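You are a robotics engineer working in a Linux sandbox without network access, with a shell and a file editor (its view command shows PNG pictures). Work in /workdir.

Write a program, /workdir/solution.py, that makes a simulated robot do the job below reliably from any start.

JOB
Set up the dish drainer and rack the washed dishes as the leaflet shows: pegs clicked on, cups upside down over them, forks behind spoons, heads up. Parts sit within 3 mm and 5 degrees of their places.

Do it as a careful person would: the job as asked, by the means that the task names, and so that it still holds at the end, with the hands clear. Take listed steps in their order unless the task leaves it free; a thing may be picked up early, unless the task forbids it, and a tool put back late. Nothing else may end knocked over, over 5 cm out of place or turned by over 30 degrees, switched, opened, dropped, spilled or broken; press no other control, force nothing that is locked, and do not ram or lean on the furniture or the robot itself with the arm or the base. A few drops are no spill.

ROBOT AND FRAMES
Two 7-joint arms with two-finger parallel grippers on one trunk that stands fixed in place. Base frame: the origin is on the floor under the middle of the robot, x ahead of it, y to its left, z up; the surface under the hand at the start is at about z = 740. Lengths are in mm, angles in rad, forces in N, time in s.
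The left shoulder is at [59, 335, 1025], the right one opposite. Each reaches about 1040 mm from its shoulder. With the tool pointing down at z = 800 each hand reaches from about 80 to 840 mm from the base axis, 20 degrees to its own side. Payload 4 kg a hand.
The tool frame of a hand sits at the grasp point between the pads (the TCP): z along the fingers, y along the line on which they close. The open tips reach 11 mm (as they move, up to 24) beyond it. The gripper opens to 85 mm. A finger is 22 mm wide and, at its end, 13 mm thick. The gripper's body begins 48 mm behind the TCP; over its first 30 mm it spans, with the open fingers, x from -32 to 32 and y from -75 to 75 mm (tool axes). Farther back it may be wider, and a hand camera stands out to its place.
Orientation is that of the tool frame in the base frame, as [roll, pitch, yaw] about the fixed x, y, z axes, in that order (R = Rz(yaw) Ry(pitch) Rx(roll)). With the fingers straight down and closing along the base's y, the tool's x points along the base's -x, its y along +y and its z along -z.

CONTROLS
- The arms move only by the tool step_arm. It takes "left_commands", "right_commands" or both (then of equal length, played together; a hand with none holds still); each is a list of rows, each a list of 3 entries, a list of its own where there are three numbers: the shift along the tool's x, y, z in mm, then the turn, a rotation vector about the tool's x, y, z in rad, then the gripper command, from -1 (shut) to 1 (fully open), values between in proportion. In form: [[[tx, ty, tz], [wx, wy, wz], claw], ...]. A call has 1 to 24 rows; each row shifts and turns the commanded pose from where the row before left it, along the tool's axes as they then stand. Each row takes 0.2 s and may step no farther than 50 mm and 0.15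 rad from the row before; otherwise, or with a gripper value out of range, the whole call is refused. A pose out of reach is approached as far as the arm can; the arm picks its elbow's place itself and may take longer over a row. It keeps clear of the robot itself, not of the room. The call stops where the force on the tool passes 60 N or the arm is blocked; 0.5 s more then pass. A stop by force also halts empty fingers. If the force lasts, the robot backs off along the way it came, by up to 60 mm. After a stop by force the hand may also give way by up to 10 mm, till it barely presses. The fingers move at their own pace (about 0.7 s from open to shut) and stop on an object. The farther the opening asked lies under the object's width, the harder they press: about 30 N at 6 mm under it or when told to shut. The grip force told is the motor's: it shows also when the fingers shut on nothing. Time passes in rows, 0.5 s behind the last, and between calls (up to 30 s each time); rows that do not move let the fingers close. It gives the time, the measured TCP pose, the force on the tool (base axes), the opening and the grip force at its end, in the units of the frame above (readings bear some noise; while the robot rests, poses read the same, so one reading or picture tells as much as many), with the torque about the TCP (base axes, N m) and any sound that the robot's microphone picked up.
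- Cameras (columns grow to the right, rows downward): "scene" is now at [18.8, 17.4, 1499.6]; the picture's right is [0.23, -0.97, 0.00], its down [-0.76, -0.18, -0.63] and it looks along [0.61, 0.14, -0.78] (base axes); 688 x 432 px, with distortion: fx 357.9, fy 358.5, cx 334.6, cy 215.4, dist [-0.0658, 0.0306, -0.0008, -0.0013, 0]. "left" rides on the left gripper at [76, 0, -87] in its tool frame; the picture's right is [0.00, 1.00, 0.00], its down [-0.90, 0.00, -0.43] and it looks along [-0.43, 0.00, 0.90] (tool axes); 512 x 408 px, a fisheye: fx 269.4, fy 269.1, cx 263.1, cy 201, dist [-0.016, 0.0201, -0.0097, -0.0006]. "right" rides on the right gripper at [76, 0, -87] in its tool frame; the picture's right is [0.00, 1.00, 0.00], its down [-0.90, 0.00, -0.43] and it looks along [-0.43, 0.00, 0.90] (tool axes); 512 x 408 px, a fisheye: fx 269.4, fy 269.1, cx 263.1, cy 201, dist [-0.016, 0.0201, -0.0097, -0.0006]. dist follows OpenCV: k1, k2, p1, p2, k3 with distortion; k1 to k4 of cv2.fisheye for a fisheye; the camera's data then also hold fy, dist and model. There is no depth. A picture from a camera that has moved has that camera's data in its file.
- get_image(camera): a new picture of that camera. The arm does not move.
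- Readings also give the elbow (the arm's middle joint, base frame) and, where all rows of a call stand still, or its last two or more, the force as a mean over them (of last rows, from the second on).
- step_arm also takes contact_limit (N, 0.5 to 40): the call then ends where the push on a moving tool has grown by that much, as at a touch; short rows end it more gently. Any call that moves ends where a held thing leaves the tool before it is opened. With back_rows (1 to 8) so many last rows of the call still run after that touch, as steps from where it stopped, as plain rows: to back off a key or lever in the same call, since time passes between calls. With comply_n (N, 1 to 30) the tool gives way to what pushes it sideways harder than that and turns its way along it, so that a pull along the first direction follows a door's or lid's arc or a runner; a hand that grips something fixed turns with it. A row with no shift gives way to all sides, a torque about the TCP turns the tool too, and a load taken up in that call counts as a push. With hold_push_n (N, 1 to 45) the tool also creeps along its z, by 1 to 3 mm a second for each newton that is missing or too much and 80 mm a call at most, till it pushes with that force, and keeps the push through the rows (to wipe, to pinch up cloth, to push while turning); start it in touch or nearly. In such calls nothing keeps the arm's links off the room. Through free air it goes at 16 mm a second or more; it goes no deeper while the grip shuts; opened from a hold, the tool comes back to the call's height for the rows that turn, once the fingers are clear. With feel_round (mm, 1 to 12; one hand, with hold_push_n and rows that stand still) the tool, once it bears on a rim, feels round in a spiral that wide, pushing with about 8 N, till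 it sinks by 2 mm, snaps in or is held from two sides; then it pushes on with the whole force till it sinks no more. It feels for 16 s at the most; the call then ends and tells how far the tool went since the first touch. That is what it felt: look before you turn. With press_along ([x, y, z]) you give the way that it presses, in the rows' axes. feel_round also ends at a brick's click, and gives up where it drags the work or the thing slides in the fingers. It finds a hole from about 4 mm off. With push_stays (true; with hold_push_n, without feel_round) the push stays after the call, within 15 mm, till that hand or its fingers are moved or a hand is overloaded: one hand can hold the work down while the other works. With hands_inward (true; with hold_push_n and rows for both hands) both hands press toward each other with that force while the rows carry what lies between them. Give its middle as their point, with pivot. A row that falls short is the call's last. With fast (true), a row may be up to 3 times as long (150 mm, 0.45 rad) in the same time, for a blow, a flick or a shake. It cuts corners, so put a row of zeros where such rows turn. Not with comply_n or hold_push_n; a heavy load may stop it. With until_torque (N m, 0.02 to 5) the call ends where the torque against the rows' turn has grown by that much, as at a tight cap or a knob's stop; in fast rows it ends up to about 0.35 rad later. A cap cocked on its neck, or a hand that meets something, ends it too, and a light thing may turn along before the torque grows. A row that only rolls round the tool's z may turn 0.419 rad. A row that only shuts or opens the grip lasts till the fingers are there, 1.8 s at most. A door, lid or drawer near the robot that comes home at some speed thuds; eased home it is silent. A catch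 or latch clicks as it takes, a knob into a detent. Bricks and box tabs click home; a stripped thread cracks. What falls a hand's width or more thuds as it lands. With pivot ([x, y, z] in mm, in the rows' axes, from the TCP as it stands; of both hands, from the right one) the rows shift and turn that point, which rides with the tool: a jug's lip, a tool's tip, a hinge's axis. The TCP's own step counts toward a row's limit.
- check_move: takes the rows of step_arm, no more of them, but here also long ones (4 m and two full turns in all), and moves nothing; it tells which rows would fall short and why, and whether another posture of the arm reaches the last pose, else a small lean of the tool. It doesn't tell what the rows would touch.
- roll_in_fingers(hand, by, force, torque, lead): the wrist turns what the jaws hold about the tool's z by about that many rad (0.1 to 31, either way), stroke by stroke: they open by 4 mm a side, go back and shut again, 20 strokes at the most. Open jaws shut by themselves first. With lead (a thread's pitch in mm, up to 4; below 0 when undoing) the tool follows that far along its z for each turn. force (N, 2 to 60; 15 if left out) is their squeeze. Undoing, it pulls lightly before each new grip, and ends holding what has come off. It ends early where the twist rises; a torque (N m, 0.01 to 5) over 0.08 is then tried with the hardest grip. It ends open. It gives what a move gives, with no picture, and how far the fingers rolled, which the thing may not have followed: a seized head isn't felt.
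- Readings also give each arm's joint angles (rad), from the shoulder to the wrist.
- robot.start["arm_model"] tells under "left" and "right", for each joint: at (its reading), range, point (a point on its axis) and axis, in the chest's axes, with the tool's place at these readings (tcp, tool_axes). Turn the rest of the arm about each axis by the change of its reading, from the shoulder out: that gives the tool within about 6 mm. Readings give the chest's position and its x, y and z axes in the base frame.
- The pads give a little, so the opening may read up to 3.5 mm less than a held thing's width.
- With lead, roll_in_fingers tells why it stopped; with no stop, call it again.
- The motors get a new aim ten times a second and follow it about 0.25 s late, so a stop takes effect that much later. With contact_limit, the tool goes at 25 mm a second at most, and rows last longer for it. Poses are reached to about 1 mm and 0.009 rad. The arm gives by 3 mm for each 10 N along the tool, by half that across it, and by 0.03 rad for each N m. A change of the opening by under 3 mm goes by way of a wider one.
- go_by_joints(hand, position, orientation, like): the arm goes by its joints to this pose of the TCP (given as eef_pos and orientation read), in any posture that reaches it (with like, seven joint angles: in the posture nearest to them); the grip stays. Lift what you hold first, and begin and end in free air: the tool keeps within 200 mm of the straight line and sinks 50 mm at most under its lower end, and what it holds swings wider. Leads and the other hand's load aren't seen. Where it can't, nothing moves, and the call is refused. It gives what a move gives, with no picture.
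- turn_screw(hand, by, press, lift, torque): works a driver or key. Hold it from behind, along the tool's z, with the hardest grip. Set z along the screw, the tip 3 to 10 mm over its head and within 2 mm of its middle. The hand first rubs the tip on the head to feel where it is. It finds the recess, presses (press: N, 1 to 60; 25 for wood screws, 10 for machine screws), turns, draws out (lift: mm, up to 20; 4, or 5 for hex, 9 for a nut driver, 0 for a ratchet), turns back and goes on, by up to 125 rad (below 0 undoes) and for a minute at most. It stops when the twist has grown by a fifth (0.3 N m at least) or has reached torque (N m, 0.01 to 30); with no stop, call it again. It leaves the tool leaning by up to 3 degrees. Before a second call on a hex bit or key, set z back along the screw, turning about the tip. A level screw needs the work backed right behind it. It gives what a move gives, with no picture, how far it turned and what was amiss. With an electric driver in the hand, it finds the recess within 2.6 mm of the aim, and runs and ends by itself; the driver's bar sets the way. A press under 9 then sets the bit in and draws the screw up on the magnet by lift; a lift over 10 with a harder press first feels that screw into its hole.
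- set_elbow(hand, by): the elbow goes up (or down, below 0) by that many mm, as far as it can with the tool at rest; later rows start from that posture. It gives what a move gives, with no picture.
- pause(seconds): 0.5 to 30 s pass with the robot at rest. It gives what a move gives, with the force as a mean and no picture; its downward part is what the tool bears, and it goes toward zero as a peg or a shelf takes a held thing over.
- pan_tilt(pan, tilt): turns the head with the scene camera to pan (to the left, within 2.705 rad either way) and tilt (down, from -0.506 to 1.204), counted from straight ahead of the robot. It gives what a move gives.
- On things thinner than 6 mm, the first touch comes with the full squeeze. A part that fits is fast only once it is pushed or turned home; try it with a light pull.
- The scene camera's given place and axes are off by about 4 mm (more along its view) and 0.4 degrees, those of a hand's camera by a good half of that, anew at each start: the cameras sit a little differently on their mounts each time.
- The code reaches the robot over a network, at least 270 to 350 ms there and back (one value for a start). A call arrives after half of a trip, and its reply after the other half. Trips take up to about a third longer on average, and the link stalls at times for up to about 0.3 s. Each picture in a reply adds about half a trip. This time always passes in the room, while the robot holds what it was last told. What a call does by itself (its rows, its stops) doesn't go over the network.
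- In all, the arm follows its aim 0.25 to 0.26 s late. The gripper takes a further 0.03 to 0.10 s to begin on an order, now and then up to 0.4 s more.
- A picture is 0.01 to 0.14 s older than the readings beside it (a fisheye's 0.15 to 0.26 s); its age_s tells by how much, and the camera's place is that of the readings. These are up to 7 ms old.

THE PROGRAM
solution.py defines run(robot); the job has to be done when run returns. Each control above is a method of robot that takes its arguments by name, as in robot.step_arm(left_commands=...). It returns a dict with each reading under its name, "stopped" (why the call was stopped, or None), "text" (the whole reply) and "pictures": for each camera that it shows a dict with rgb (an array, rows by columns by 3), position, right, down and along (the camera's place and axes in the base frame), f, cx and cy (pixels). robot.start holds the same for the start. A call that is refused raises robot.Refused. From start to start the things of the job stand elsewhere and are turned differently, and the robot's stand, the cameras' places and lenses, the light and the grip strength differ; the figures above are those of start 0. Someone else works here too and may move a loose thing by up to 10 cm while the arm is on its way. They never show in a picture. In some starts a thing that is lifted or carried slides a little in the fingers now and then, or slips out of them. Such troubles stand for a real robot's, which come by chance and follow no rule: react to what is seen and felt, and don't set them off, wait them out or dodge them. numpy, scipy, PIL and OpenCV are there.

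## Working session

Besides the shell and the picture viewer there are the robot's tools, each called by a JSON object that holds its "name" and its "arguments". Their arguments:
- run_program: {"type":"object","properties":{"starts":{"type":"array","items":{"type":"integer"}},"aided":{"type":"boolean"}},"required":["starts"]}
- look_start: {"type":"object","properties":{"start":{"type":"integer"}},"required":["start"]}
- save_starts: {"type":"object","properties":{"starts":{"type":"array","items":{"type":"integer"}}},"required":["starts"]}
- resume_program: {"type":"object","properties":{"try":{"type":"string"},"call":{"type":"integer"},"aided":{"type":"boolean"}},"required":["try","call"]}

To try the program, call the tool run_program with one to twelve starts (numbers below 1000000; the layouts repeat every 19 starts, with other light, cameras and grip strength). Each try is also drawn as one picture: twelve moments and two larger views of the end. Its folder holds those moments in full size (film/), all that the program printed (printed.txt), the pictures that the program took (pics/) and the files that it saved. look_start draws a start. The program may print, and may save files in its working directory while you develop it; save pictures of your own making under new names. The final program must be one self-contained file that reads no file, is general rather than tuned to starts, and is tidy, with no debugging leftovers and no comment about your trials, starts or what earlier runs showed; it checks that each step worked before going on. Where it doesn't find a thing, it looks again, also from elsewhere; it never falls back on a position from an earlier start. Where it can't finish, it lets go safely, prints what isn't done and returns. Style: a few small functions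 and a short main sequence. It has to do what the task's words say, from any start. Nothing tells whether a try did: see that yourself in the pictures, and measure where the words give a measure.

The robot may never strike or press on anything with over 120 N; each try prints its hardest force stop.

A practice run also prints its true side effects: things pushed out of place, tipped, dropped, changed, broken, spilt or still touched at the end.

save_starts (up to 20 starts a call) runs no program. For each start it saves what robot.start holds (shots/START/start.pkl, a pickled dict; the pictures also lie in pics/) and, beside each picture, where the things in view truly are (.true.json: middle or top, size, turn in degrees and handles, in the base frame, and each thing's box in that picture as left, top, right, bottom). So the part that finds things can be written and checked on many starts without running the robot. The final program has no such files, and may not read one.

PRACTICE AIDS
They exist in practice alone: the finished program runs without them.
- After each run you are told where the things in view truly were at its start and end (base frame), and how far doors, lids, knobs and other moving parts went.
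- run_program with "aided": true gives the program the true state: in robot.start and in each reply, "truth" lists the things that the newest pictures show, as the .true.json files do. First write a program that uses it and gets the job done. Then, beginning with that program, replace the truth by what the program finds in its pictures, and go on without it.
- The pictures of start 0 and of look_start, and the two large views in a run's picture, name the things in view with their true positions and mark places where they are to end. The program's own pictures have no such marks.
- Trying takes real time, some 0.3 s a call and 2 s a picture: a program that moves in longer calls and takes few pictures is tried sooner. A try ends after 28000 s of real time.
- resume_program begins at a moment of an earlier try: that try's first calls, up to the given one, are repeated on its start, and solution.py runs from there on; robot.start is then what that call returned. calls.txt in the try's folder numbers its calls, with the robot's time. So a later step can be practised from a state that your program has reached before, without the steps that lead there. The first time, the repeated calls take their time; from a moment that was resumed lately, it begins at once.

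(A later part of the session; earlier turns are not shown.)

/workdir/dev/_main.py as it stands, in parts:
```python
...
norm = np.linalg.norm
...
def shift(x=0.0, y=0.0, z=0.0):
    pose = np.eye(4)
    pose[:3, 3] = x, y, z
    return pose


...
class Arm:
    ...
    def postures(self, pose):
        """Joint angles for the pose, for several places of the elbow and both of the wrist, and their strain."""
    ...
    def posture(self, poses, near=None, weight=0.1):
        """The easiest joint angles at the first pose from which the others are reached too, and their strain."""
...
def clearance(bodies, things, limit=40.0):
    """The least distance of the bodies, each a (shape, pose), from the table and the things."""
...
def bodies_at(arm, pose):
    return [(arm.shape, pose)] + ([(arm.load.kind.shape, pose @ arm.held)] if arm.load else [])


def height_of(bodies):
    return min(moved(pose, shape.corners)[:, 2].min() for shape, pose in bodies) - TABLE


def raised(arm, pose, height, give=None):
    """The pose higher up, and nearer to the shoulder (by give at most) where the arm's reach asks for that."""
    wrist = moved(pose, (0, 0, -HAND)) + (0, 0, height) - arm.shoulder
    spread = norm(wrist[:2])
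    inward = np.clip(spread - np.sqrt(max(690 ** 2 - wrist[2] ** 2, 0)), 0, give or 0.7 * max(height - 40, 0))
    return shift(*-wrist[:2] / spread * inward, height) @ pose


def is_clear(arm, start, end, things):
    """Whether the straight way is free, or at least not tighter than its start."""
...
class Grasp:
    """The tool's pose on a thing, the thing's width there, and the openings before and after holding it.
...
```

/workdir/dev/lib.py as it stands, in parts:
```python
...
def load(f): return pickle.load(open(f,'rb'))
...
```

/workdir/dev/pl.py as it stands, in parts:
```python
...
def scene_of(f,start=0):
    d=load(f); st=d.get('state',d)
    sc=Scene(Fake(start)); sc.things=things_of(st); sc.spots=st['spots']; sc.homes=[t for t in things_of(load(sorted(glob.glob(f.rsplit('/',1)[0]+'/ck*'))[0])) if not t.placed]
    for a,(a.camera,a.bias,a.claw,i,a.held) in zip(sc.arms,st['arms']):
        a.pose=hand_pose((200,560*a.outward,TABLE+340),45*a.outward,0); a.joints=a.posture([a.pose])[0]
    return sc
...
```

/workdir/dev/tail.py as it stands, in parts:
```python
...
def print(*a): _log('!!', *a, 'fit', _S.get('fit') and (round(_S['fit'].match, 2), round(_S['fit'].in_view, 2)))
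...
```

```bash
cd /workdir && cat dev/lg.sh dev/build.py dev/tail.py dev/pl.py /tmp/t3.py; bash dev/lg.sh 033_start31 160 186 | cut -c1-220
```

```text
#!/bin/bash
# lg.sh RUN_startN lo hi [pattern-to-drop]
awk -v lo=$2 -v hi=$3 '{n=substr($1,2)+0} n>=lo && n<=hi' runs/$1/log.txt | grep -v "${4:-  head\|checkpoint}" | sed 's/step_arm {.*}//; s/-0\. /0 /g; s/  */ /g' | cut -c1-170
import sys,glob,base64,argparse
a=argparse.ArgumentParser(); a.add_argument('--final',action='store_true'); a.add_argument('--ck'); a.add_argument('--n',type=int,default=99); a.add_argument('--skip',default=''); a.add_argument('-v',action='store_true'); a.add_argument('--tail',default='dev/tail.py')
a.add_argument('--drop',default=''); a.add_argument('--only',action='store_true'); a.add_argument('--few',action='store_true')
a.add_argument('--caps',default='700,2700'); a.add_argument('--exp'); a=a.parse_args()
s=''.join(open(f).read() for f in sorted(glob.glob('/workdir/src/[a-y]_*.py')))
import pickle,os
if a.ck:
    st=pickle.load(open(a.ck,'rb')); st=st.get('state',st)
    if 'homes' not in st: st['homes']=[t[:2] for t in pickle.load(open(sorted(glob.glob(os.path.dirname(a.ck)+'/ck*'))[0],'rb'))['things'] if not t[2]]
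    a.ck='/tmp/ck.pkl'; pickle.dump(st,open(a.ck,'wb'))
if not a.final:
    s+=open(a.tail).read()+f"\n_RESUME={base64.b64encode(open(a.ck,'rb').read()) if a.ck else None!r}\n_COUNT={a.n}\n_SKIP={a.skip.split(',')!r}\n_VERBOSE={a.v}\n_DROP={a.drop.split()!r}\n_CAPS=({a.caps})\n_ONLY={a.only}\n_FEW={a.drop.split()*a.few!r}\n"
if a.exp: s+=open(a.exp).read()
open('/workdir/solution.py','w').write(s); compile(s,'solution.py','exec')


# ================= development tail
import pickle as _pk, time as _time, base64 as _b64, traceback as _tb
np.set_printoptions(suppress=True, precision=1, linewidth=200)
_KINDS = {k.name: k for k in (DRAINER, LEAFLET, REST, PLATE, CUP, HOLDER, FORK, SPOON, PEG, RACK)}
_S = {'calls': 0, 'time': 0.0, 'scene': None, 'pic': 0}
_LOG = []
def _log(*a): _LOG.append(' '.join(map(str, [f"[{_S['calls']} {_S['time']:.0f}s]", *a])).replace('np.float64', '').replace('array', '') + '\n'); open('log.txt', 'a').write(_LOG[-1])
class _Cap(Exception): pass
class _Proxy:
    def __init__(s, r): s.r = r; s.start = r.start; s.Refused = r.Refused
    def __getattr__(s, name):
        def call(**k):
            if _S['time'] > _S.get('until', 1e9): _S['until'] = 1e9; raise _Cap()
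            rep = getattr(s.r, name)(**k); _S['calls'] += 1; _S['time'] = rep.get('time_s', _S['time'])
            extra = {a: (np.round(b, 2) if a == 'press_along' else b) for a, b in k.items() if 'commands' not in a} if name == 'step_arm' else {}
            extra_text = [l for l in rep['text'].split('\n') if any(w in l.lower() for w in ('sound', 'click', 'thud', 'felt', 'feel', 'sank', 'slid', 'heard'))]
            if (rep.get('stopped') and 'as much as was asked' not in rep['stopped']) or [l for l in extra_text if 'stopped' not in l] or __import__('sys')._getframe(2).f_code.co_name == 'press_home': _log('   ~', name, extra, (rep.get('stopped') or '').split(';')[0][-60:], [l for l in extra_text if 'stopped' not in l], *[(np.array(rep[a.side + '_eef_pos']) - _S['tg'], np.array(rep[a.side + '_wrist_force'])) for a in _S['scene'].arms if a.side + '_commands' in k and 'tg' in _S])
            if 'hold_push_n' in extra and _VERBOSE: print(rep['text'])
            return rep
        return call
def _state(sc):
    return dict(things=[(t.kind.name, t.pose, t.placed, t.grain, t.fallen) for t in sc.things], spots=sc.spots, homes=[(t.kind.name, t.pose) for t in sc.homes], head=sc.head_error,
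                arms=[(a.camera, a.bias, a.claw, sc.things.index(a.load) if a.load in sc.things else None, a.held) for a in sc.arms], grasps=[a.grasp and (a.grasp.pose, a.grasp.width, a.grasp.opening, a.grasp.release) for a in sc.arms], calls=_S['calls'])
def _restore(sc, st):
    sc.things = [Thing(_KINDS[n], *r) for n, *r in st['things']]; sc.spots = st['spots']; sc.homes = [Thing(_KINDS[n], p) for n, p in st['homes']]; sc.head_error = st['head']; _S['calls'] = st['calls'] + 1
    for a, (a.camera, a.bias, a.claw, i, a.held) in zip(sc.arms, st['arms']):
        a.load = None if i is None else sc.things[i]; a.read(sc.robot.start)
    for a, g in zip(sc.arms, st.get('grasps', ())): a.grasp = g and Grasp(*g)
def _keep(pic, side, arm=None):
    _S['pic'] += 1; pic.calls = _S['calls']
    import sys
    d = dict(pic.data); d['rgb'] = cv2.imencode('.png', d['rgb'])[1]
    _pk.dump(dict(data=d, pose=pic.pose, side=side, tool=arm and arm.pose, opening=arm and arm.opening, state=_state(_S['scene']),
                  where=[sys._getframe(i).f_code.co_name for i in (2, 3, 4)]), open(f"p{_S['calls']:04d}.pkl", 'wb'))
    return pic
_glide = Arm.glide
def _glide2(s, target, stride=30.0, touch=None):
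    r = _glide(s, target, stride, touch)
    if r and (touch != 4 or s.load and s.load.kind is PEG): _log('   touch' if touch == 4 else '   STOP', s.side, 'at', s.pose[:3, 3], 'rel', untwist(inv(target) @ s.pose), 'F', s.force, 'open', round(s.opening, 1))
    return r
Arm.glide = _glide2
_look = Arm.look
Arm.look = lambda s: _keep(_look(s), s.side, s)
_head = Scene.head_picture
Scene.head_picture = lambda s, view=HEAD_VIEWS[0], arm=None: _keep(_head(s, view, arm), 'scene', arm)
def _wrap(name, before=None, after=None):
    f = globals()[name]
    def g(*a, **k):
        b = before and before(*a, **k); t = _time.time()
        r = f(*a, **k)
        after and after(r, b, _time.time() - t, *a, **k)
        return r
    globals()[name] = g
def _desc(t): return f"{t.kind.name}@{t.middle.round()}"
_ls = least_squares
def least_squares(*a, **k):
    r = _S['ls'] = _ls(*a, **k); return r
_wrap('calibrate', None, lambda r, b, t, sc, p: _log('calib', len(_S['ls'].fun), round(np.sqrt(np.mean(_S['ls'].fun[:-18] ** 2)), 2), _S['ls'].x[:3], [round(norm(a.bias), 1) for a in sc.arms], untwist(sc.head_error), 'tray', sc.things[0].pose[:2, 3], round(heading(sc.things[0].pose), 2)))
_wrap('survey', None, lambda r, b, t, sc: _log('survey', len(sc.things), f'{t:.0f}s'))
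def _gi(k, g): return next(i for i, h in enumerate(grasps_of(k, True)) if np.allclose(h.pose, g.pose))
_wrap('plan_for', None, lambda r, b, t, *a: _log('PLAN', *((_desc(r.thing), r.arm.side, 'grasp', _gi(r.thing.kind, r.grasp), f'cost {r.cost:.1f}', 'stop' * (r.stop is not None), r.taker and _gi(r.thing.kind, r.taker[1])) if r else ['none']), f'{t:.0f}s'))
_wrap('clearing_plan', None, lambda r, b, t, *a: _log('CLEARING', r and (_desc(r.thing), r.arm.side, _gi(r.thing.kind, r.grasp), r.stop[:3, 3]), f'{t:.0f}s'))
_wrap('review_cutlery', lambda sc, p, th: [(t, t.kind) for t in th], lambda r, b, t, sc, p, th: b and _log('  multi', *[k.name + ':' + ('GONE' if x not in sc.things else 'ok' + '!' * (x.kind is not k)) for x, k in b]))
_wrap('finger_on', None, lambda r, b, t, sc, th: _log('NUDGE', _desc(th), r[0].side, round(r[1].cost, 1), *[w for x, w in _S['slides'] if x is th][:1]))
_wrap('slides', None, lambda r, b, t, sc, th: (_S.update(slides=r), _log('  slides', len(r), f'{t:.0f}s')))
_wrap('find_fallen', lambda pics, *a: _pk.dump(dict(calls=[p.calls for p in pics], kind=a[0][0].name, point=a[1], state=_state(_S['scene'])), open(f"ff{_S['calls']:04d}_{len(a[2])}.pkl", 'wb')), lambda r, b, t, pics, k, pt, th: _log('FALLEN', k[0].name, 'near', pt.round(), '->', r and (_desc(r), 'up', r.pose[2, :3].round(2).tolist()), f'{t:.0f}s'))
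_wrap('review', lambda sc, p, th: [(t, t.kind, t.pose) for t in th], lambda r, b, t, sc, p, th: _log('  review', *[f"{k.name[:5]}:" + ('GONE' if x not in sc.things else '-' if x.pose is q else f'{gap(q, x.pose)[0]:.1f}' + '!' * (x.kind is not k)) for x, k, q in b]))
_wrap('close_on', None, lambda r, b, t, arm, th, g, tg: _log('  closed', round(arm.opening, 1), 'of', g.width, 'slide', untwist(arm.held @ g.settling @ g.pose), 'F', arm.force))
def _fit(r, b, f): return f'{untwist(inv(f) @ r.pose @ inv(b) @ f)} match {r.match:.2f} view {r.in_view:.2f}'
_wrap('check_load', lambda sc, arm, p: arm.load.pose, lambda r, b, t, sc, arm, p: _log('  load', _fit(_S['fit'], b, arm.pose), f'open {arm.opening:.1f}'))
_wrap('follow_drainer', lambda sc, *a: sc.things[0].pose, lambda r, b, t, sc, *a: _log('  head' if len(a) > 1 else '  host', _fit(_S['fit'], b, b), 'now', sc.things[0].pose[:2, 3], round(heading(sc.things[0].pose), 2), f'{t:.0f}s'))
_wrap('follow_stud', lambda sc, *a: sc.things[0].pose, lambda r, b, t, sc, *a: _log('  stud', (sc.things[0].pose - b)[:2, 3]))
_wrap('track', None, lambda r, b, t, *a: _S.update(fit=r))
_wrap('check_place', lambda sc, a, th, st, pl: th.pose, lambda r, b, t, sc, a, th, st, pl: _log('  place', _fit(_S['fit'], sc.the(st.host).pose @ pl, sc.the(st.host).pose @ shift(*pl[:3, 3])), 'dr', moved(b, th.kind.shape.middle) - th.middle))
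_wrap('seat', lambda arm, ab, tg, k, n: (_S.update(tg=tg[:3, 3]), _S['calls'])[1], lambda r, b, t, arm, ab, tg, k, n: _log('  seat', r, 'calls', _S['calls'] - b, 'to', arm.pose[:3, 3] - tg[:3, 3], f'{gap(arm.pose, tg)[1]:.1f}deg F', arm.force))
def _checkpoint(sc): _pk.dump(_state(sc), open(f"ck{_S['calls']:04d}.pkl", 'wb')); _log('checkpoint', f"real {_time.time() - _T0:.0f}s mem {__import__('resource').getrusage(0).ru_maxrss // 1024}")
_wrap('fill', lambda sc, *a: _checkpoint(sc))
_wrap('clear_hands', lambda sc: _log('CLEAR', [(a.load and a.load.kind.name, round(a.opening, 1), a.pose[:3, 3]) for a in sc.arms]))
_take = take
_RNG = np.random.default_rng()
def take(sc, arm, thing, grasp):
    _take(sc, arm, thing, grasp)
    if thing.kind.name.split()[-1] in _DROP and not thing.fallen and _S.pop('fresh', _ONLY):
        _DROP.remove(thing.kind.name.split()[-1])
        to = (sc.things[0].middle - thing.middle)[:2]; to = to / norm(to) * _RNG.uniform(0, 70)
        up = shift(*to, max(100 - height_of(bodies_at(arm, arm.pose)), 0)) @ arm.pose
        arm.glide(shift(z=up[2, 3] - arm.pose[2, 3]) @ arm.pose)
        a, tilt = _RNG.uniform(0, 6.3), _RNG.uniform(0, 1) * {CUP: 60, HOLDER: 45}.get(thing.kind, 25)
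        arm.glide(nudged(up, shift(*up[:3, 3]), [0, 0, 0, tilt * np.cos(a), tilt * np.sin(a), 0]))
        _log('DROP', _desc(thing), f'tilt {tilt:.0f}')
        arm.jaws(85); arm.wait(3)
        if thing.kind is PLATE: arm.glide(arm.pose @ shift(z=-40))
        arm.jaws(0); raise Trouble('dropped on purpose')
_T0 = _time.time()
_print = print
def print(*a): _log('!!', *a, 'fit', _S.get('fit') and (round(_S['fit'].match, 2), round(_S['fit'].in_view, 2)))
def run(robot):
    proxy = _Proxy(robot)
    if _RESUME:
        proxy.start = dict(robot.pause(seconds=0.5))
        dummy = dict(position=np.array([0, 0, 1500.]), right=[0, -1, 0], down=[-1, 0, 0], along=[0, 0, -1], rgb=np.zeros((50, 50, 3), np.uint8), f=100, fy=100, cx=25, cy=25, dist=[0] * 5, model='p')
        proxy.start['pictures'] = dict(left=dummy, right=dummy)
    sc = _S['scene'] = Scene(proxy)
    try:
        if _RESUME: _restore(sc, _pk.loads(_b64.b64decode(_RESUME)))
        else: prepare(sc)
        if not sc.the(REST): sc.things.append(cutlery_rest(sc.things))
        n = 0
        if 'experiment' in globals(): experiment(sc)
        while _ONLY and _DROP:
            kind = next(k for k in _KINDS.values() if k.name.endswith(_DROP[0])); left = len(_DROP)
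            try:
                thing = _RNG.choice([t for t in sc.loose() if t.kind is kind and not t.fallen]); sc.handled = thing
                arm, grasp = next(iter(costs_at(itertools.product(sc.arms, grasps_of(kind, False)), kind, thing.pose, sc.others(thing), True)))
                take(sc, arm, thing, grasp)
            except (Trouble, StopIteration, ValueError) as e:
                print(e); _DROP[:] = _DROP[len(_DROP) == left:]
                with contextlib.suppress(Trouble):
                    clear_hands(sc); look_for_lost(sc)
        for step in STEPS:
            for place in step.places[:_FEW.count(step.kind.name.split()[-1]) or int(step.kind in (RACK, HOLDER)) if _FEW else 9]:
                if any(t.placed and t.kind is step.kind and norm(t.pose[:3, 3] - (sc.the(step.host).pose @ place)[:3, 3]) < 10 for t in sc.things): continue
                if n < _COUNT and step.kind.name not in _SKIP and not _ONLY and _S['time'] < _CAPS[1]:
                    n += 1; _S['fresh'] = True; _S['until'] = _S['time'] + _CAPS[0]
                    try: fill(sc, step, place); _S['until'] = 1e9
                    except (Trouble, _Cap) as e:
                        _log('!! FAILED', repr(e)); _S['until'] = 1e9
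                        if step.kind in (RACK, HOLDER): _SKIP.extend(s.kind.name for s in STEPS if s.host is step.kind)
                        with contextlib.suppress(Trouble): clear_hands(sc)
        _checkpoint(sc)
        clear_hands(sc)
        _log('FINISHED')
    except Exception:
        _log(_tb.format_exc()[-700:])
    open('log.txt', 'w').write(''.join(_LOG)); _print(''.join(l for l in _LOG if any(w in l for w in ('FAILED', 'FINI', 'Trace')))[-700:])
from lib import *
import _main
def scene_of(f,start=0):
    d=load(f); st=d.get('state',d)
    sc=Scene(Fake(start)); sc.things=things_of(st); sc.spots=st['spots']; sc.homes=[t for t in things_of(load(sorted(glob.glob(f.rsplit('/',1)[0]+'/ck*'))[0])) if not t.placed]
    for a,(a.camera,a.bias,a.claw,i,a.held) in zip(sc.arms,st['arms']):
        a.pose=hand_pose((200,560*a.outward,TABLE+340),45*a.outward,0); a.joints=a.posture([a.pose])[0]
    return sc
def gi(k,g): return next(i for i,h in enumerate(grasps_of(k,True)) if h is g or np.allclose(h.pose,g.pose))
def explain(sc,thing,goal):
    kind=thing.kind
    ways=list(itertools.product(sc.arms,grasps_of(kind,True)))
    puts=costs_at(ways,kind,goal,sc.others(thing),False); picks=costs_at(ways,kind,thing.pose,sc.others(thing),True)
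    print('puts',[(a.side[0],gi(kind,g),round(c,1)) for (a,g),c in puts.items()])
    print('picks',[(a.side[0],gi(kind,g),round(c,1)) for (a,g),c in picks.items()])
    return picks,puts
if __name__=='__main__':
    sc=scene_of('runs/030_start4/p0441.pkl',4)
    t=next(t for t in sc.loose() if t.kind is FORK); print(t.pose)
    for o in sc.others(t): 
        if norm(o.middle-t.middle)<150: print(o.kind.name,o.middle,heading(o.pose),o.kind.shape.distance(moved(inv(o.pose)@t.pose,FORK.shape.skin)))
    goal=sc.the(HOLDER).pose@STEPS[4].places[2]
    picks,puts=explain(sc,t,goal)
    for i,g in enumerate(grasps_of(FORK,True)[:12]):
        for s in symmetries(FORK):
            tool=t.pose@s@g.pose
            if tool[2,2]<0: print(i,[(o.kind.name[:7],round(clearance([(g.taking,tool)],[o]),1)) for o in sc.others(t) if norm(o.middle-t.middle)<150], round(sc.arms[1].posture([tool])[1],1))
import sys; sys.path.insert(0,'/workdir/dev')
from pl import *
import time
def show(sc,cands,goal):
    t0=time.time(); p=plan_for(sc,cands,goal); k=cands[0].kind
    print(cands[0].kind.name,cands[0].middle.round(),round(heading(cands[0].pose)),'->',p and (p.arm.side,gi(k,p.grasp),round(p.cost,1),p.stop is not None and (p.stop[:3,3].round().tolist(),p.stop[2,:3].round(2).tolist(),round(heading(p.stop)))),f'{time.time()-t0:.0f}s',flush=True)
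    return p
if __name__=='__main__':
  sc=scene_of('runs/031_start11/p0817.pkl',11)
  for t in [t for t in sc.loose() if t.kind is PEG]: show(sc,[t],sc.the(DRAINER).pose@STEPS[2].places[1])
  for f,s in (('runs/031_start10/p0436.pkl',10),('runs/031_start11/p0817.pkl',11),('runs/031_start14/p0300.pkl',14)):
    sc=scene_of(f,s); t=sc.the(HOLDER); t.pose=settled(HOLDER,t.pose); print(t.pose[:3,2].round(2),t.pose[2].round(2))
    goal=sc.the(DRAINER).pose@HOLDER_PLACE
    if not show(sc,[t],goal): explain(sc,t,goal)
  sc=scene_of('runs/030_start4/p0441.pkl',4)
  t=next(t for t in sc.loose() if t.kind is FORK); goal=sc.the(HOLDER).pose@STEPS[4].places[2]
  show(sc,[t],goal)
  t.pose=shift(520,-60,TABLE+2)@turn(z=70)@FLAT@turn(z=90); show(sc,[t],goal) or explain(sc,t,goal)
[161 484s] review cup:1.4 cup:- fork:- peg:0.9 peg:0.8 peg:0.5 spoon:0.3 spoon:1.0
[161 484s] multi spoon:ok spoon:ok
[161 484s] FALLEN fork near [ 457. -161. 770.] -> ('fork@[ 472. -176. 744.]', 'up', [-1.0, 0.0, 0.0]) 27s
[164 518s] review plate:2.0 plate:- cup:- cup:- fork:- spoon:- peg:1.8 peg:1.1 peg:- peg:1.5 plate:1.1 fork:- spoon:1.3! spoon:1.0! fork:1.8
[164 518s] survey 23 84s
[164 518s] PLAN fork@[ 473. -175. 744.] right grasp 12 cost 20.3 stop None 10s
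[168 542s] review fork:1.5 cup:- peg:1.1 cup:0.5 peg:-
[170 545s] review fork:0.4 cup:0.8 peg:- cup:- peg:-
[176 555s] closed 11.9 of 11.4 slide [-0.3 0. 0.4 0. -0.2 0. ] F [-0.1 0.2 -0.9]
[179 558s] load [ 0. 0. 0. 0 0. 0.] match 0.76 view 0.68 open 11.9
[179 558s] !! Trying again: no free way for the right arm. fit ((0.76), (0.68))
[179 558s] CLEAR [(None, 85.4, ([ 199.8, 560. , 1080.4])), ('fork', 11.9, ([ 460.8, -175.8, 806.5]))]
[182 564s] !! Trying again: no free way for the right arm. fit ((0.76), (0.68))
[182 564s] CLEAR [(None, 85.4, ([ 200.2, 559.7, 1080.3])), ('fork', 11.9, ([ 460.6, -175.9, 806.5]))]
[185 569s] !! Trying again: no free way for the right arm. fit ((0.76), (0.68))
[185 569s] CLEAR [(None, 85.4, ([ 200.2, 559.7, 1080.3])), ('fork', 11.9, ([ 460.6, -175.9, 806.5]))]
```

```bash
cd /workdir && cat dev/lib.py && ls runs/033_start31 | head -80 | tr '\n' ' ' && sed -n 170,182p runs/033_start31/calls.txt | cut -c1-300
```

```text
import glob,pickle,json,time,sys
_src=''.join(open(f).read() for f in sorted(glob.glob('/workdir/src/[a-y]_*.py')))
open('/workdir/dev/_main.py','w').write(_src)
from _main import *
np.set_printoptions(suppress=True,linewidth=170,precision=2)
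def load(f): return pickle.load(open(f,'rb'))
def save(f,im): cv2.imwrite(f,np.ascontiguousarray(im[...,::-1]))
def grid(ims,n):
    ims=list(ims)
    while len(ims)%n: ims.append(ims[0]*0)
    return np.vstack([np.hstack(ims[i:i+n]) for i in range(0,len(ims),n)])
def overlay(pic,things,s=2,others=None,spacing=2.5):
    im=cv2.resize(pic.data['rgb'],None,fx=s,fy=s,interpolation=cv2.INTER_CUBIC)
    for t in [t for t in things if t.kind is not REST]:
        P,_,_=pic.outline(t.kind.shape,t.pose,[o for o in (things if others is None else others) if o is not t],spacing)
        col={'fork':(255,0,0),'spoon':(0,0,255),'peg':(255,0,255)}.get(t.kind.name,(0,255,0))
        for u,v in (pic.project(P)+.5)*s-.5: cv2.circle(im,(int(round(u)),int(round(v))),0 if s<1.3 else 1,col,-1)
    return im
def truth(i):
    seen={}
    for c in ('scene','left','right'):
        for t in json.load(open(f'/workdir/shots/{i}/pics/000_{c}.true.json'))['things']: seen[(t['name'],tuple(t['centre']))]=t
    return list(seen.values())
KINDS={k.name:k for k in (DRAINER,LEAFLET,REST,PLATE,CUP,HOLDER,FORK,SPOON,PEG,RACK)}
class Fake:
    Refused=KeyError
    def __init__(s,i=0): s.start=load(f'/workdir/shots/{i}/start.pkl')
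def things_of(st): return [Thing(KINDS[n],*r) for n,*r in st['things']]
def shot(f):
    d=load(f); d['data']['rgb']=cv2.imdecode(d['data']['rgb'],1)
    p=Picture(d['data'],d['pose'],d['tool'] is not None and (hand_shape(int(np.clip(round(d['opening']),0,85))),d['tool']) or None)
    p.rec=d; p.things=things_of(d['state']); p.load=p.held=None
    if d['side']!='scene':
        a=d['state']['arms'][d['side']=='right']
        if a[3] is not None: p.load=p.things[a[3]]; p.held=a[4]; p.load.pose=d['tool']@a[4]
    return p
calls.txt ck0036.pkl ck0131.pkl ck0203.pkl ck0234.pkl ck0265.pkl ck0355.pkl ck0385.pkl ck0470.pkl ff0095_22.pkl ff0128_21.pkl ff0128_22.pkl ff0161_22.pkl ff0281_21.pkl ff0281_22.pkl ff0287_22.pkl ff0325_21.pkl ff0325_22.pkl ff0402_22.pkl ff0438_22.pkl film film.png log.txt p0004.pkl p0006.pkl p0008.pkl p0010.pkl p0012.pkl p0014.pkl p0017.pkl p0019.pkl p0021.pkl p0023.pkl p0025.pkl p0027.pkl p0029.pkl p0031.pkl p0034.pkl p0036.pkl p0040.pkl p0042.pkl p0049.pkl p0053.pkl p0059.pkl p0062.pkl p0067.pkl p0069.pkl p0078.pkl p0089.pkl p0091.pkl p0093.pkl p0095.pkl p0097.pkl p0100.pkl p0102.pkl p0111.pkl p0122.pkl p0124.pkl p0126.pkl p0128.pkl p0131.pkl p0135.pkl p0137.pkl p0144.pkl p0155.pkl p0157.pkl p0159.pkl p0161.pkl p0164.pkl p0168.pkl p0170.pkl p0179.pkl p0275.pkl p0277.pkl p0279.pkl p0281.pkl p0283.pkl p0285.pkl p0287.pkl p0290.pkl 170 545.4 s get_image
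171 548.2 s step_arm
172 549.4 s step_arm
173 550.6 s step_arm
174 552.6 s step_arm
175 553.8 s step_arm
176 555.2 s step_arm
177 556.6 s step_arm
178 557.8 s step_arm
179 558.1 s get_image
180 561.5 s step_arm
181 562.5 s step_arm
182 563.9 s step_arm
```

```bash
cd /workdir && cat src/a_geometry.py src/b_models.py
```

```text
"""Sets up the dish drainer and racks the dishes in the order of the leaflet.

Every thing is a small geometric model. The head camera finds the models on the table, the
hand cameras fit them exactly (on the table, in the fingers and in their places), and a planner
picks grasps that are in reach and clear of the other things. Lengths are in mm, angles in degrees
(joints in rad), poses are 4 x 4 matrices in the base frame.
"""
import contextlib
import functools
import itertools
from dataclasses import dataclass, field, replace

import cv2
import numpy as np
from scipy.ndimage import gaussian_filter
from scipy.optimize import least_squares
from scipy.spatial import ConvexHull
from scipy.spatial.transform import Rotation

TABLE = 740.0
inv = np.linalg.inv
norm = np.linalg.norm


class Trouble(Exception):
    """A step did not go as planned."""


class Shortfall(Trouble):
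    """An arm could not reach a pose."""


# ---------------------------------------------------------------- poses

def shift(x=0.0, y=0.0, z=0.0):
    pose = np.eye(4)
    pose[:3, 3] = x, y, z
    return pose


def twist(vector):
    """The pose of a shift (first three entries) and a rotation vector in degrees (last three)."""
    pose = shift(*vector[:3])
    pose[:3, :3] = cv2.Rodrigues(np.radians(np.array(vector[3:], float)))[0]
    return pose


def untwist(pose):
    return np.r_[pose[:3, 3], Rotation.from_matrix(pose[:3, :3]).as_rotvec(degrees=True)]


def turn(x=0.0, y=0.0, z=0.0):
    return twist([0, 0, 0, x, y, z])


def spin(axis, angles):
    """Rotation matrices about the y (1) or z (2) axis."""
    i, j = (axis + 1) % 3, (axis + 2) % 3
    matrices = np.zeros(np.shape(angles) + (3, 3))
    matrices[..., axis, axis] = 1
    matrices[..., i, i] = matrices[..., j, j] = np.cos(angles)
    matrices[..., j, i], matrices[..., i, j] = np.sin(angles), -np.sin(angles)
    return matrices


def moved(pose, points):
    return np.asarray(points, float) @ pose[:3, :3].T + pose[:3, 3]


def gap(first, second):
    """Distance and angle between two poses."""
    vector = untwist(inv(first) @ second)
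    return norm(vector[:3]), norm(vector[3:])


def between(first, second, share):
    return first @ twist(share * untwist(inv(first) @ second))


def heading(pose):
    return np.degrees(np.arctan2(-pose[0, 1], pose[1, 1]))


def ramp(values, low, high):
    return np.clip((values - low) / (high - low), 0, 1)


# ---------------------------------------------------------------- shapes

def box(xs, ys, zs):
    return np.array(list(itertools.product(xs, ys, zs)), float)


def ring(radius, z, x=0.0, y=0.0, count=24):
    angles = np.linspace(0, 2 * np.pi, count, endpoint=False)
    return np.c_[x + radius * np.cos(angles), y + radius * np.sin(angles), np.full(count, z)]


def cone(r0, z0, r1, z1, x=0.0, y=0.0):
    count = 8 if max(r0, r1) < 6 else 20
    return np.r_[ring(r0, z0, x, y, count), ring(r1, z1, x, y, count)]


def loop(points):
    return list(zip(points, np.roll(points, -1, axis=0)))


def rectangle(xs, ys, z):
    return loop([(xs[0], ys[0], z), (xs[1], ys[0], z), (xs[1], ys[1], z), (xs[0], ys[1], z)])


def box_edges(xs, ys, zs):
    uprights = [((x, y, zs[0]), (x, y, zs[1])) for x in xs for y in ys]
    return rectangle(xs, ys, zs[0]) + rectangle(xs, ys, zs[1]) + uprights


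class Shape:
    """Convex solids, with what a camera sees of them: straight lines, the flanks of upright cones
    (r0, z0, r1, z1, x, y), and level rims (radius, z, normals) that show where just one normal faces the eye."""

    def __init__(self, solids, lines=(), flanks=(), rims=()):
        self.solids = [np.asarray(solid, float) for solid in solids]
        self.hulls = [ConvexHull(solid) for solid in self.solids]
        self.planes = [np.unique(hull.equations.round(5), axis=0) for hull in self.hulls]
        self.lines, self.flanks, self.rims = lines, flanks, rims
        self.corners = np.concatenate(self.solids)
        self.low, self.high = self.corners.min(0), self.corners.max(0)
        self.middle = (self.low + self.high) / 2
        self.radius = norm(self.corners - self.middle, axis=1).max()

    def skin(self):
        """Points all over the surface."""
        points = []
        for hull in self.hulls:
            spacing = np.clip(hull.area ** 0.5 / 12, 5, 18)
            for a, b, c in hull.points[hull.simplices]:
                steps = int(max(norm(b - a), norm(c - a), norm(c - b)) / spacing) + 1
                i, j = np.triu_indices(steps + 1)
                points.append(a + np.outer(i, b - a) / steps + np.outer(steps - j, c - a) / steps)
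        points = np.concatenate(points)
        return points[np.unique((points / 4).round(), axis=0, return_index=True)[1]]

    def distances(self, points):
        """The distances of the points from the solids, negative inside."""
        return np.min([(points @ planes[:, :3].T + planes[:, 3]).max(1) for planes in self.planes], axis=0)

    def distance(self, points, limit=60.0):
        """The least of the distances, or the limit."""
        points = points[((points > self.low - limit) & (points < self.high + limit)).all(1)]
        return min(limit, self.distances(points).min()) if len(points) else limit

    def hides(self, points, eye, margin):
        """Which of the points lie behind a solid, grown by margin, as seen from the eye."""
        hidden = np.zeros(len(points), bool)
        for planes in self.planes:
            height = points @ planes[:, :3].T + planes[:, 3] - margin
            rate = (eye - points) @ planes[:, :3].T + 1e-9
            enter = np.where(rate < 0, -height / rate, 0).max(1).clip(0)
            leave = np.where(rate > 0, -height / rate, 1).min(1).clip(None, 0.85)
            hidden |= enter < leave
        return hidden

    def edges(self, eye, spacing):
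        """Points on the edges that show from the eye, and the edges' directions there."""
        lines = list(self.lines)
        for r0, z0, r1, z1, x, y in self.flanks:
            slope = (r1 - r0) / (z1 - z0)
            cosine = (r0 + slope * (eye[2] - z0)) / max(np.hypot(eye[0] - x, eye[1] - y), 1e-6)
            for side in (-1, 1) if abs(cosine) < 1 else ():
                angle = np.arctan2(eye[1] - y, eye[0] - x) + side * np.arccos(cosine)
                out = np.array([np.cos(angle), np.sin(angle), 0])
                lines.append([(x, y, z0) + r0 * out, (x, y, z1) + r1 * out])
        for radius, z, normals in self.rims:
            circle = ring(radius, z, count=72)
            facing = np.c_[circle[:, :2] @ eye[:2] / radius - radius, eye[2] - circle[:, 2]] @ np.transpose(normals) > 0
            lines += list(itertools.compress(loop(circle), facing.sum(1) == 1))
        lines = np.array(lines, float)
        spans = lines[:, 1] - lines[:, 0]
        lengths = norm(spans, axis=1)
        marks = np.arange(spacing / 2, lengths.sum(), spacing)
        index = np.searchsorted(lengths.cumsum(), marks)
        directions = spans[index] / lengths[index, None]
        points = lines[index, 1] - directions * (lengths.cumsum()[index] - marks)[:, None]
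        shown = ~self.hides(points, eye, -0.4)
        return points[shown], directions[shown]


class Assembly(Shape):
    """Parts, each a (shape, pose), that move as one."""

    def __init__(self, parts):
        super().__init__([moved(pose, solid) for shape, pose in parts for solid in shape.solids])
        self.parts = parts

    def edges(self, eye, spacing):
        found = [(pose, *shape.edges(moved(inv(pose), eye), spacing)) for shape, pose in self.parts]
        points = np.concatenate([moved(pose, points) for pose, points, _ in found])
        directions = np.concatenate([directions @ pose[:3, :3].T for pose, _, directions in found])
        shown = ~self.hides(points, eye, -0.4)
        return points[shown], directions[shown]


# ---------------------------------------------------------------- the things
# The drainer's frame has its origin on the table under its middle, x to the back and y to the left.

FLOOR = 8.0
STUDS = [(-66.0, y) for y in (120, 40, -40, -120)]
STUD_TOP = 17.0
RACK_PLACE = shift(48, 74, FLOOR)
HOLDER_PLACE = shift(48, -86, FLOOR)
DOWELS = [(x, y) for x in (-32, 32) for y in (-64, -32, 0, 32, 64)]
CELLS = [(x, y) for x in (13.75, -13.75) for y in (34.3, 0, -34.3)]


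def walls(xs, ys, top, thick=3):
    return ([box((x - thick * (x == xs[1]), x + thick * (x == xs[0])), ys, (0, top)) for x in xs]
            + [box(xs, (y - thick * (y == ys[1]), y + thick * (y == ys[0])), (0, top)) for y in ys])


def drainer_shape():
    tall, low = ((14.6, 81.4), (-143.6, -28.4), 23), ((5.5, 90.5), (-2.5, 150.5), 12)
    solids = [box((-110, 110), (-165, 165), (0, FLOOR))] + walls((-110, 110), (-165, 165), 18)
    solids += walls(*tall) + walls(*low) + [cone(4, FLOOR, 4, STUD_TOP, x, y) for x, y in STUDS]
    rim = [((x, -153, 18), (x, 153, 18)) for x in (-110, 110)] + [((-98, y, 18), (98, y, 18)) for y in (-165, 165)]
    studs = [line for x, y in STUDS for line in loop(ring(4, STUD_TOP, x, y))]
    return Shape(solids, rim + studs + rectangle(*tall))


def leaflet_shape():
    outline = loop([(0, -210, 4), (0, 210, 4), (153, 210, 264), (153, -210, 264)])
    return Shape([np.r_[box((0, 170), (-210, 210), (0,)), box((153, 170), (-210, 210), (264,))]], outline)


def rest_shape():
    rails = [box((x, x + 10), (-127, 127), (0, 14)) for x in (-72, 0)]
    return Shape(rails + [box((-62, 0), (y, y + 10), (0, 10)) for y in (-126, 116)])


def rack_shape():
    bars = [((x - 6, x + 6), (-72, 72), (0, 12)) for x in (-32, 32)]
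    bars += [((-26, 26), (y - 6, y + 6), (0, 12)) for y in (-66, 66)]
    dowels = [(2.5, 12, 2.5, 76, x, y) for x, y in DOWELS]
    lines = rectangle((-38, 38), (-72, 72), 12) + rectangle((-26, 26), (-60, 60), 12)
    return Shape([box(*bar) for bar in bars] + [cone(*dowel) for dowel in dowels], lines, dowels)


def holder_shape():
    outside = (-29, 29), (-53, 53), (0, 78)
    mouths = [line for x, y in CELLS for line in rectangle((x - 12.3, x + 12.3), (y - 15.7, y + 15.7), 78)]
    return Shape([box(*outside)], box_edges(*outside) + mouths)


def round_shape(profile, circles=()):
    """A turned shape from its profile of (radius, height); the circles show as edges besides its outline."""
    flanks = [(*low, *high, 0, 0) for low, high in zip(profile, profile[1:])]
    normals = [(0, -1)] + [(z1 - z0, r0 - r1) for r0, z0, r1, z1, _, _ in flanks] + [(0, 1)]
    rims = [(*corner, normals[i:i + 2]) for i, corner in enumerate(profile)]
    lines = [line for circle in circles for line in loop(ring(*circle, count=72))]
    return Shape([cone(*flank) for flank in flanks], lines, flanks, rims)


def cutlery_shape(head, outline):
    """The handle's end is the origin; z runs up to the head and y across the width."""
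    handle = (-4, 4), (-5.7, 5.7), (0, 93)
    neck = [((0, y, 95), (0, y, 113)) for y in (-3, 3)]
    slab = np.r_[[(x, y, z) for x in (-1.5, 1.5) for _, y, z in head]]
    solids = [box(*handle), box((-1.5, 1.5), (-3, 3), (93, 114)), slab]
    return Shape(solids, box_edges(*handle) + neck + outline)


def fork_shape():
    sides = [[(0, s * 3, 113.5), (0, s * 10.5, 120.5), (0, s * 10.5, 128), (0, s * 9.3, 155)] for s in (-1, 1)]
    outline = [line for side in sides for line in zip(side, side[1:])]
    outline += [((0, y + s * 1.4, 129), (0, y + s * 0.7, 155)) for y in (-2.9, 2.9) for s in (-1, 1)]
    return cutlery_shape(sides[0] + sides[1], outline)


def spoon_shape():
    bowl = [(0, 13 * y, 134.5 + 20.5 * z) for y, z, _ in ring(1, 0)]
    return cutlery_shape(bowl, loop(bowl))


def plate_shape():
    inner, outer = ring(49, 12.5, count=16), ring(64.5, 20.5, count=16)
    sectors = np.stack([inner, outer, np.roll(inner, 1, 0), np.roll(outer, 1, 0)], 1)
    solids = [cone(40, 0, 49, 14)] + [np.r_[sector, sector + (0, 0, 1.5)] for sector in sectors]
    return Shape(solids, rims=[(62, 20.6, [(-1, 1)]), (64.5, 23, [(1, -1)])])


@dataclass(eq=False)
class Kind:
    """A sort of thing. Stances are the ways it stands ready, mishaps the ways it may lie after a fall;
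    each is a pose over the table with the range of headings to look for."""
    name: str
    count: int
    colour: str
    shape: Shape
    stances: list
    mishaps: list = field(default_factory=list)


UPRIGHT = np.eye(4)
ROUND, HALF_TURN, FULL_TURN = (0, 1), (-90, 90), (-180, 180)
FLAT = shift(-77.5, 0, 4) @ turn(y=90)
CUP_OVER = shift(z=72) @ turn(x=180)
PEG_LYING = shift(-30, 0, 11) @ turn(y=95)
HOLDER_LYING = shift(-39, 0, 29) @ turn(y=90)
ON_REST = shift(z=14) @ FLAT
DRAINER = Kind('drainer', 1, 'grey', drainer_shape(), [(UPRIGHT, (-48, 49))])
LEAFLET = Kind('leaflet', 1, 'pale', leaflet_shape(), [])
REST = Kind('cutlery rest', 1, 'beech', rest_shape(), [])
PLATE = Kind('plate', 4, 'white', plate_shape(), [(UPRIGHT, ROUND)])
CUP = Kind('cup', 4, 'blue', round_shape([(21.2, 0), (23.2, 2.8), (28.9, 72)], [(21.2, 0), (25.9, 72)]),
           [(UPRIGHT, ROUND), (CUP_OVER, ROUND)], [(shift(-36, 0, 22) @ turn(y=84.8), FULL_TURN)])
HOLDER = Kind('cutlery holder', 1, 'pale', holder_shape(), [(UPRIGHT, HALF_TURN)], [(HOLDER_LYING, FULL_TURN)])
FORK = Kind('fork', 3, 'pale', fork_shape(), [(ON_REST, (-45, 46))], [(FLAT, FULL_TURN)])
SPOON = Kind('spoon', 3, 'pale', spoon_shape(), FORK.stances, FORK.mishaps)
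CUTLERY = [FORK, SPOON]
PEG = Kind('peg', 4, 'pale', round_shape([(11, 0), (9.6, 12), (8, 12.7), (6.3, 54), (3.1, 60)], [(8, 12.7)]),
           [(UPRIGHT, ROUND)], [(PEG_LYING, FULL_TURN)])
RACK = Kind('plate rack', 1, 'beech', rack_shape(), [(UPRIGHT, HALF_TURN)])
TURNED = [PLATE, CUP, PEG]


@dataclass(eq=False)
class Thing:
    """grain is the size of a pixel in the best picture of the thing."""
    kind: Kind
    pose: np.ndarray
    placed: bool = False
    grain: float = np.inf
    fallen: bool = False

    @property
    def middle(self):
        return moved(self.pose, self.kind.shape.middle)


def finger_tip(opening):
    """How far the finger tips reach beyond the TCP."""
    return np.sqrt(57.15 ** 2 - (opening / 2 - 5.5) ** 2) - 33.0


@functools.lru_cache(maxsize=None)
def hand_shape(*openings):
    """The gripper with its camera and wrist in the tool frame, with fingers at each of the openings."""
    solids = [np.r_[box((-20, 20), (-13, 13), (-48,)), box((-32, 32), (-41, 41), (-78, -95))],
              cone(38, -150, 38, -95), cone(42, -310, 42, -150), box((-57, -35), (-18, 18), (-120, -81)),
              box((35, 98), (-18, 18), (-117, -89)), box((30, 83), (-48, 48), (-173, -147))]
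    for opening, side in itertools.product(openings, (-1, 1)):
        tip, half = finger_tip(opening), opening / 2
        knuckle = np.interp(opening, [0, 40, 85], [55, 60, 61]), np.interp(opening, [0, 40, 85], [-63, -73, -87])

        def plate(width, *corners):
            return [(x, side * y, z) for x in (-width, width) for y, z in corners]
        solids += [plate(11, (half, tip), (half + 9.5, tip), (half + 13, tip - 6), (half + 13, tip - 38),
                         (half, tip - 38)),
                   plate(17, (half + 2, tip - 38), (half + 13, tip - 30), (half + 37, tip - 33),
                         (knuckle[0] + 7, knuckle[1]), (knuckle[0], knuckle[1] - 7), (8, -80))]
    return Shape(solids)
```

```bash
cd /workdir && cat > /tmp/t8.py <<'E'
import sys; sys.path.insert(0,'/workdir/dev')
from pl import *
import _main
f='runs/033_start31/p0179.pkl'
sc=scene_of(f,12); d=load(f); st=d['state']
arm=sc.arms[1]; arm.pose=d['tool']; arm.opening=d['opening']; arm.load=sc.things[st['arms'][1][3]]; arm.held=st['arms'][1][4]; arm.grasp=Grasp(*st['grasps'][1])
print(arm.pose, st.keys())
j,s=arm.postures(arm.pose); print(np.c_[j,s])
things=[t for t in sc.things if t is not arm.load]
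print('clear',clearance(bodies_at(arm,arm.pose),things),[(t.kind.name,round(clearance(bodies_at(arm,arm.pose),[t]),1)) for t in things if norm(t.middle-arm.pose[:3,3])<200])
for jj in j[s<np.inf][[0,-1]]:
  arm.joints=jj
  for height,inward in itertools.product((0,30,60,100,150,220),(0,70,160)):
    pose=arm.pose
    towards = (arm.shoulder - pose[:3, 3])[:2]
    top = shift(*towards / norm(towards) * inward) @ raised(arm, pose, height)
    tj,strain=arm.posture([top],arm.joints,3)
    print(height,inward,round(strain,1),round(height_of(bodies_at(arm,top))),round(clearance(bodies_at(arm,top),things),1),is_clear(arm,pose,top,things))
E
python /tmp/t8.py; grep -n "joint" runs/033_start31/printed.txt | head
```

```text
[[   1.     -0.04    0.    460.79]
 [  -0.04   -1.     -0.   -175.84]
 [   0.      0.     -1.    806.52]
 [   0.      0.      0.      1.  ]] dict_keys(['things', 'spots', 'homes', 'head', 'arms', 'grasps', 'calls'])
[[ 1.14  1.24  1.52  1.89 -1.27  1.42  0.68  1.71]
 [ 1.11  1.06  1.32  1.89 -1.14  1.2   0.59  1.1 ]
 [ 1.03  0.9   1.08  1.89 -0.97  0.99  0.46  0.62]
 [ 0.89  0.75  0.8   1.89 -0.73  0.81  0.26  0.27]
 [ 0.67  0.65  0.43  1.89 -0.41  0.68 -0.04  0.07]
 [ 0.37  0.61 -0.    1.89  0.01  0.63 -0.42  0.  ]
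 [ 0.08  0.65 -0.43  1.89  0.42  0.68 -0.8   0.07]
 [-0.15  0.75 -0.8   1.89  0.74  0.82 -1.09  0.27]
 [-0.29  0.9  -1.08  1.89  0.97  1.   -1.29  0.62]
 [-0.37  1.06 -1.32  1.89  1.14  1.21 -1.42  1.1 ]
 [-0.4   1.24 -1.52  1.89  1.27  1.43 -1.51  1.71]
 [ 1.14  1.24  1.52  1.89  1.87 -1.42 -2.46  2.07]
 [ 1.11  1.06  1.32  1.89  2.   -1.2  -2.55  1.68]
 [ 1.03  0.9   1.08  1.89  2.17 -0.99 -2.68  1.66]
 [ 0.89  0.75  0.8   1.89  2.41 -0.81 -2.88   inf]
 [ 0.67  0.65  0.43  1.89  2.74 -0.68  3.11   inf]
 [ 0.37  0.61 -0.    1.89 -3.13 -0.63  2.72   inf]
 [ 0.08  0.65 -0.43  1.89 -2.72 -0.68  2.34  1.24]
 [-0.15  0.75 -0.8   1.89 -2.4  -0.82  2.05  0.38]
 [-0.29  0.9  -1.08  1.89 -2.17 -1.    1.85  0.62]
 [-0.37  1.06 -1.32  1.89 -2.   -1.21  1.72  1.1 ]
 [-0.4   1.24 -1.52  1.89 -1.87 -1.43  1.63  1.71]]
clear 3.1008391698329234 [('cup', np.float64(40.0)), ('cup', np.float64(3.1)), ('fork', np.float64(40.0)), ('peg', np.float64(40.0)), ('peg', np.float64(40.0)), ('peg', np.float64(40.0)), ('cutlery rest', np.float64(26.0)), ('fork', np.float64(40.0)), ('fork', np.float64(40.0))]
0 0 1.7 40 3.1 True
0 70 3.5 40 25.0 False
0 160 7.3 40 9.6 False
30 0 2.5 70 3.5 False
30 70 3.8 70 22.6 False
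30 160 7.5 70 35.9 False
60 0 3.2 100 30.5 False
60 70 4.3 100 40.0 False
60 160 7.6 100 40.0 False
100 0 4.2 140 40.0 False
100 70 4.9 140 40.0 False
100 160 7.6 140 40.0 False
150 0 5.1 190 40.0 False
150 70 5.4 190 40.0 False
150 160 7.8 190 40.0 False
220 0 7.0 260 40.0 False
220 70 7.3 260 40.0 False
220 160 8.8 260 40.0 False
0 0 1.7 40 3.1 True
0 70 3.5 40 25.0 False
0 160 7.3 40 9.6 False
30 0 2.5 70 3.5 False
30 70 3.8 70 22.6 False
30 160 7.5 70 35.9 False
60 0 3.2 100 30.5 False
60 70 4.3 100 40.0 False
60 160 7.6 100 40.0 False
100 0 4.2 140 40.0 False
100 70 4.9 140 40.0 False
100 160 7.6 140 40.0 False
150 0 5.1 190 40.0 False
150 70 5.4 190 40.0 False
150 160 7.9 190 40.0 False
220 0 7.0 260 40.0 False
220 70 7.4 260 40.0 False
220 160 9.1 260 40.0 False
```

```bash
cd /workdir && bash dev/lg.sh 033_start36 341 397 | cut -c1-220; cat dev/show.py; python dev/show.py 033 36 357 359 361 366
```

```text
[341 1104s] host [0 0 0 0. 0 -0.] match 0.93 view 0.52 now [545.9 85.8] 2.9 1s
[341 1104s] place [ 0. 0. 0. -0.5 0.3 0. ] match 0.77 view 0.45 dr [1. 0.2 1.3]
[341 1104s] PLAN spoon@[ 365. -193. 759.] right grasp 14 cost 20.8 stop None 5s
[346 1124s] review spoon:0.9 cup:- cup:-
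[348 1127s] review spoon:0.2! cup:- cup:-
[348 1127s] !! Trying again: things have changed round the spoon. fit ((0.77), (0.45))
[348 1127s] CLEAR [(None, 85.4, ([ 200. , 560. , 1079.8])), (None, 20.0, ([ 313.8, -190.1, 835.9]))]
[355 1142s] review plate:- plate:- plate:- plate:- cup:- cup:- cup:- cup:- peg:- peg:- peg:- peg:- plate:- spoon:-
[357 1149s] review cup:- cup:- peg:2.0 spoon:0.8
[359 1158s] review cup:- cup:- peg:1.5 spoon:0.9
[361 1163s] review cup:- cup:- peg:1.2 spoon:0.8
[361 1163s] multi spoon:ok
[361 1163s] FALLEN fork near [ 366. -193. 770.] -> ('spoon@[ 365. -193. 759.]', 'up', [-0.99, 0.0, -0.14]) 14s
[361 1163s] survey 23 41s
[361 1163s] PLAN spoon@[ 365. -193. 759.] right grasp 14 cost 20.8 stop None 7s
[364 1190s] review spoon:0.9 cup:- cup:-
[366 1193s] review spoon:0.5! cup:- cup:-
[366 1193s] !! Trying again: things have changed round the spoon. fit ((0.94), (0.95))
[366 1193s] CLEAR [(None, 85.4, ([ 200.1, 560. , 1079.8])), (None, 19.5, ([ 313.6, -189.6, 835.1]))]
[373 1208s] review plate:- plate:- plate:- plate:- cup:- cup:- cup:- cup:- peg:- peg:- peg:- peg:- plate:- spoon:-
[375 1217s] review cup:- cup:- peg:1.1 spoon:0.6
[377 1226s] review cup:- cup:- peg:0.6 spoon:1.5
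[379 1231s] review cup:- cup:- peg:0.9 spoon:0.8
[379 1231s] multi spoon:ok
[379 1231s] FALLEN fork near [ 366. -193. 770.] -> ('spoon@[ 365. -193. 758.]', 'up', [-0.99, -0.0, -0.15]) 23s
[379 1231s] survey 23 53s
[379 1231s] PLAN spoon@[ 365. -193. 758.] right grasp 14 cost 20.9 stop None 7s
[382 1265s] review spoon:0.4! cup:- cup:-
[382 1265s] !! Trying again: things have changed round the spoon. fit ((0.94), (0.95))
[382 1265s] CLEAR [(None, 85.4, ([ 200. , 560.1, 1079.8])), (None, 19.6, ([ 313.2, -190.3, 855.2]))]
[388 1279s] review plate:- plate:- plate:- plate:- cup:- cup:- cup:- cup:- peg:- peg:- peg:- peg:- plate:- spoon:-
[390 1288s] review cup:- cup:- peg:0.5 spoon:0.1
[392 1296s] review cup:- cup:- peg:1.4 spoon:0.8
[394 1302s] review cup:- cup:- peg:1.0 spoon:0.5
[394 1302s] multi spoon:ok
[394 1302s] FALLEN fork near [ 365. -193. 770.] -> ('spoon@[ 365. -193. 759.]', 'up', [-0.99, 0.0, -0.15]) 21s
[394 1302s] survey 23 53s
[394 1302s] PLAN spoon@[ 365. -193. 759.] right grasp 14 cost 20.8 stop None 8s
[397 1336s] review spoon:1.1! cup:- cup:-
[397 1336s] !! Trying again: things have changed round the spoon. fit ((0.94), (0.95))
[397 1336s] CLEAR [(None, 85.4, ([ 200. , 560. , 1079.8])), (None, 20.1, ([ 313.5, -190.2, 855.4]))]
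from lib import *
run=glob.glob(f'runs/{int(sys.argv[1]):03d}_*')
run=[r for r in run if len(run)==1 or r.endswith('start'+sys.argv[2])][0]
args=sys.argv[2+(len(glob.glob(run[:8]+'*'))>1):]
files=sorted(glob.glob(run+'/p0*.pkl')+glob.glob(run+'/p1*.pkl'))
if len(args)==1 and '-' in args[0]:
    lo,hi=map(int,args[0].split('-')); files=[f for f in files if lo<=int(f[-8:-4])<=hi]
else: files=[f for f in files if str(int(f[-8:-4])) in args]
ims=[]; s=2 if len(files)<=1 else 1.4 if len(files)<=4 else 1
for f in files:
    p=shot(f); im=overlay(p,[t for t in p.things if t.kind not in (LEAFLET,REST)],s,spacing=4)
    im=cv2.resize(im,(int(512*s),int(408*s)))
    cv2.putText(im,f[-8:-4]+' '+p.rec['side']+' '+' '.join(w for w in p.rec['where'] if w!='g'),(5,18),0,.55,(255,255,0),2); ims.append(im)
save('out/a.png',grid(ims,min(len(ims),2 if len(ims)<=4 else 3 if len(ims)<=9 else 4)))
```

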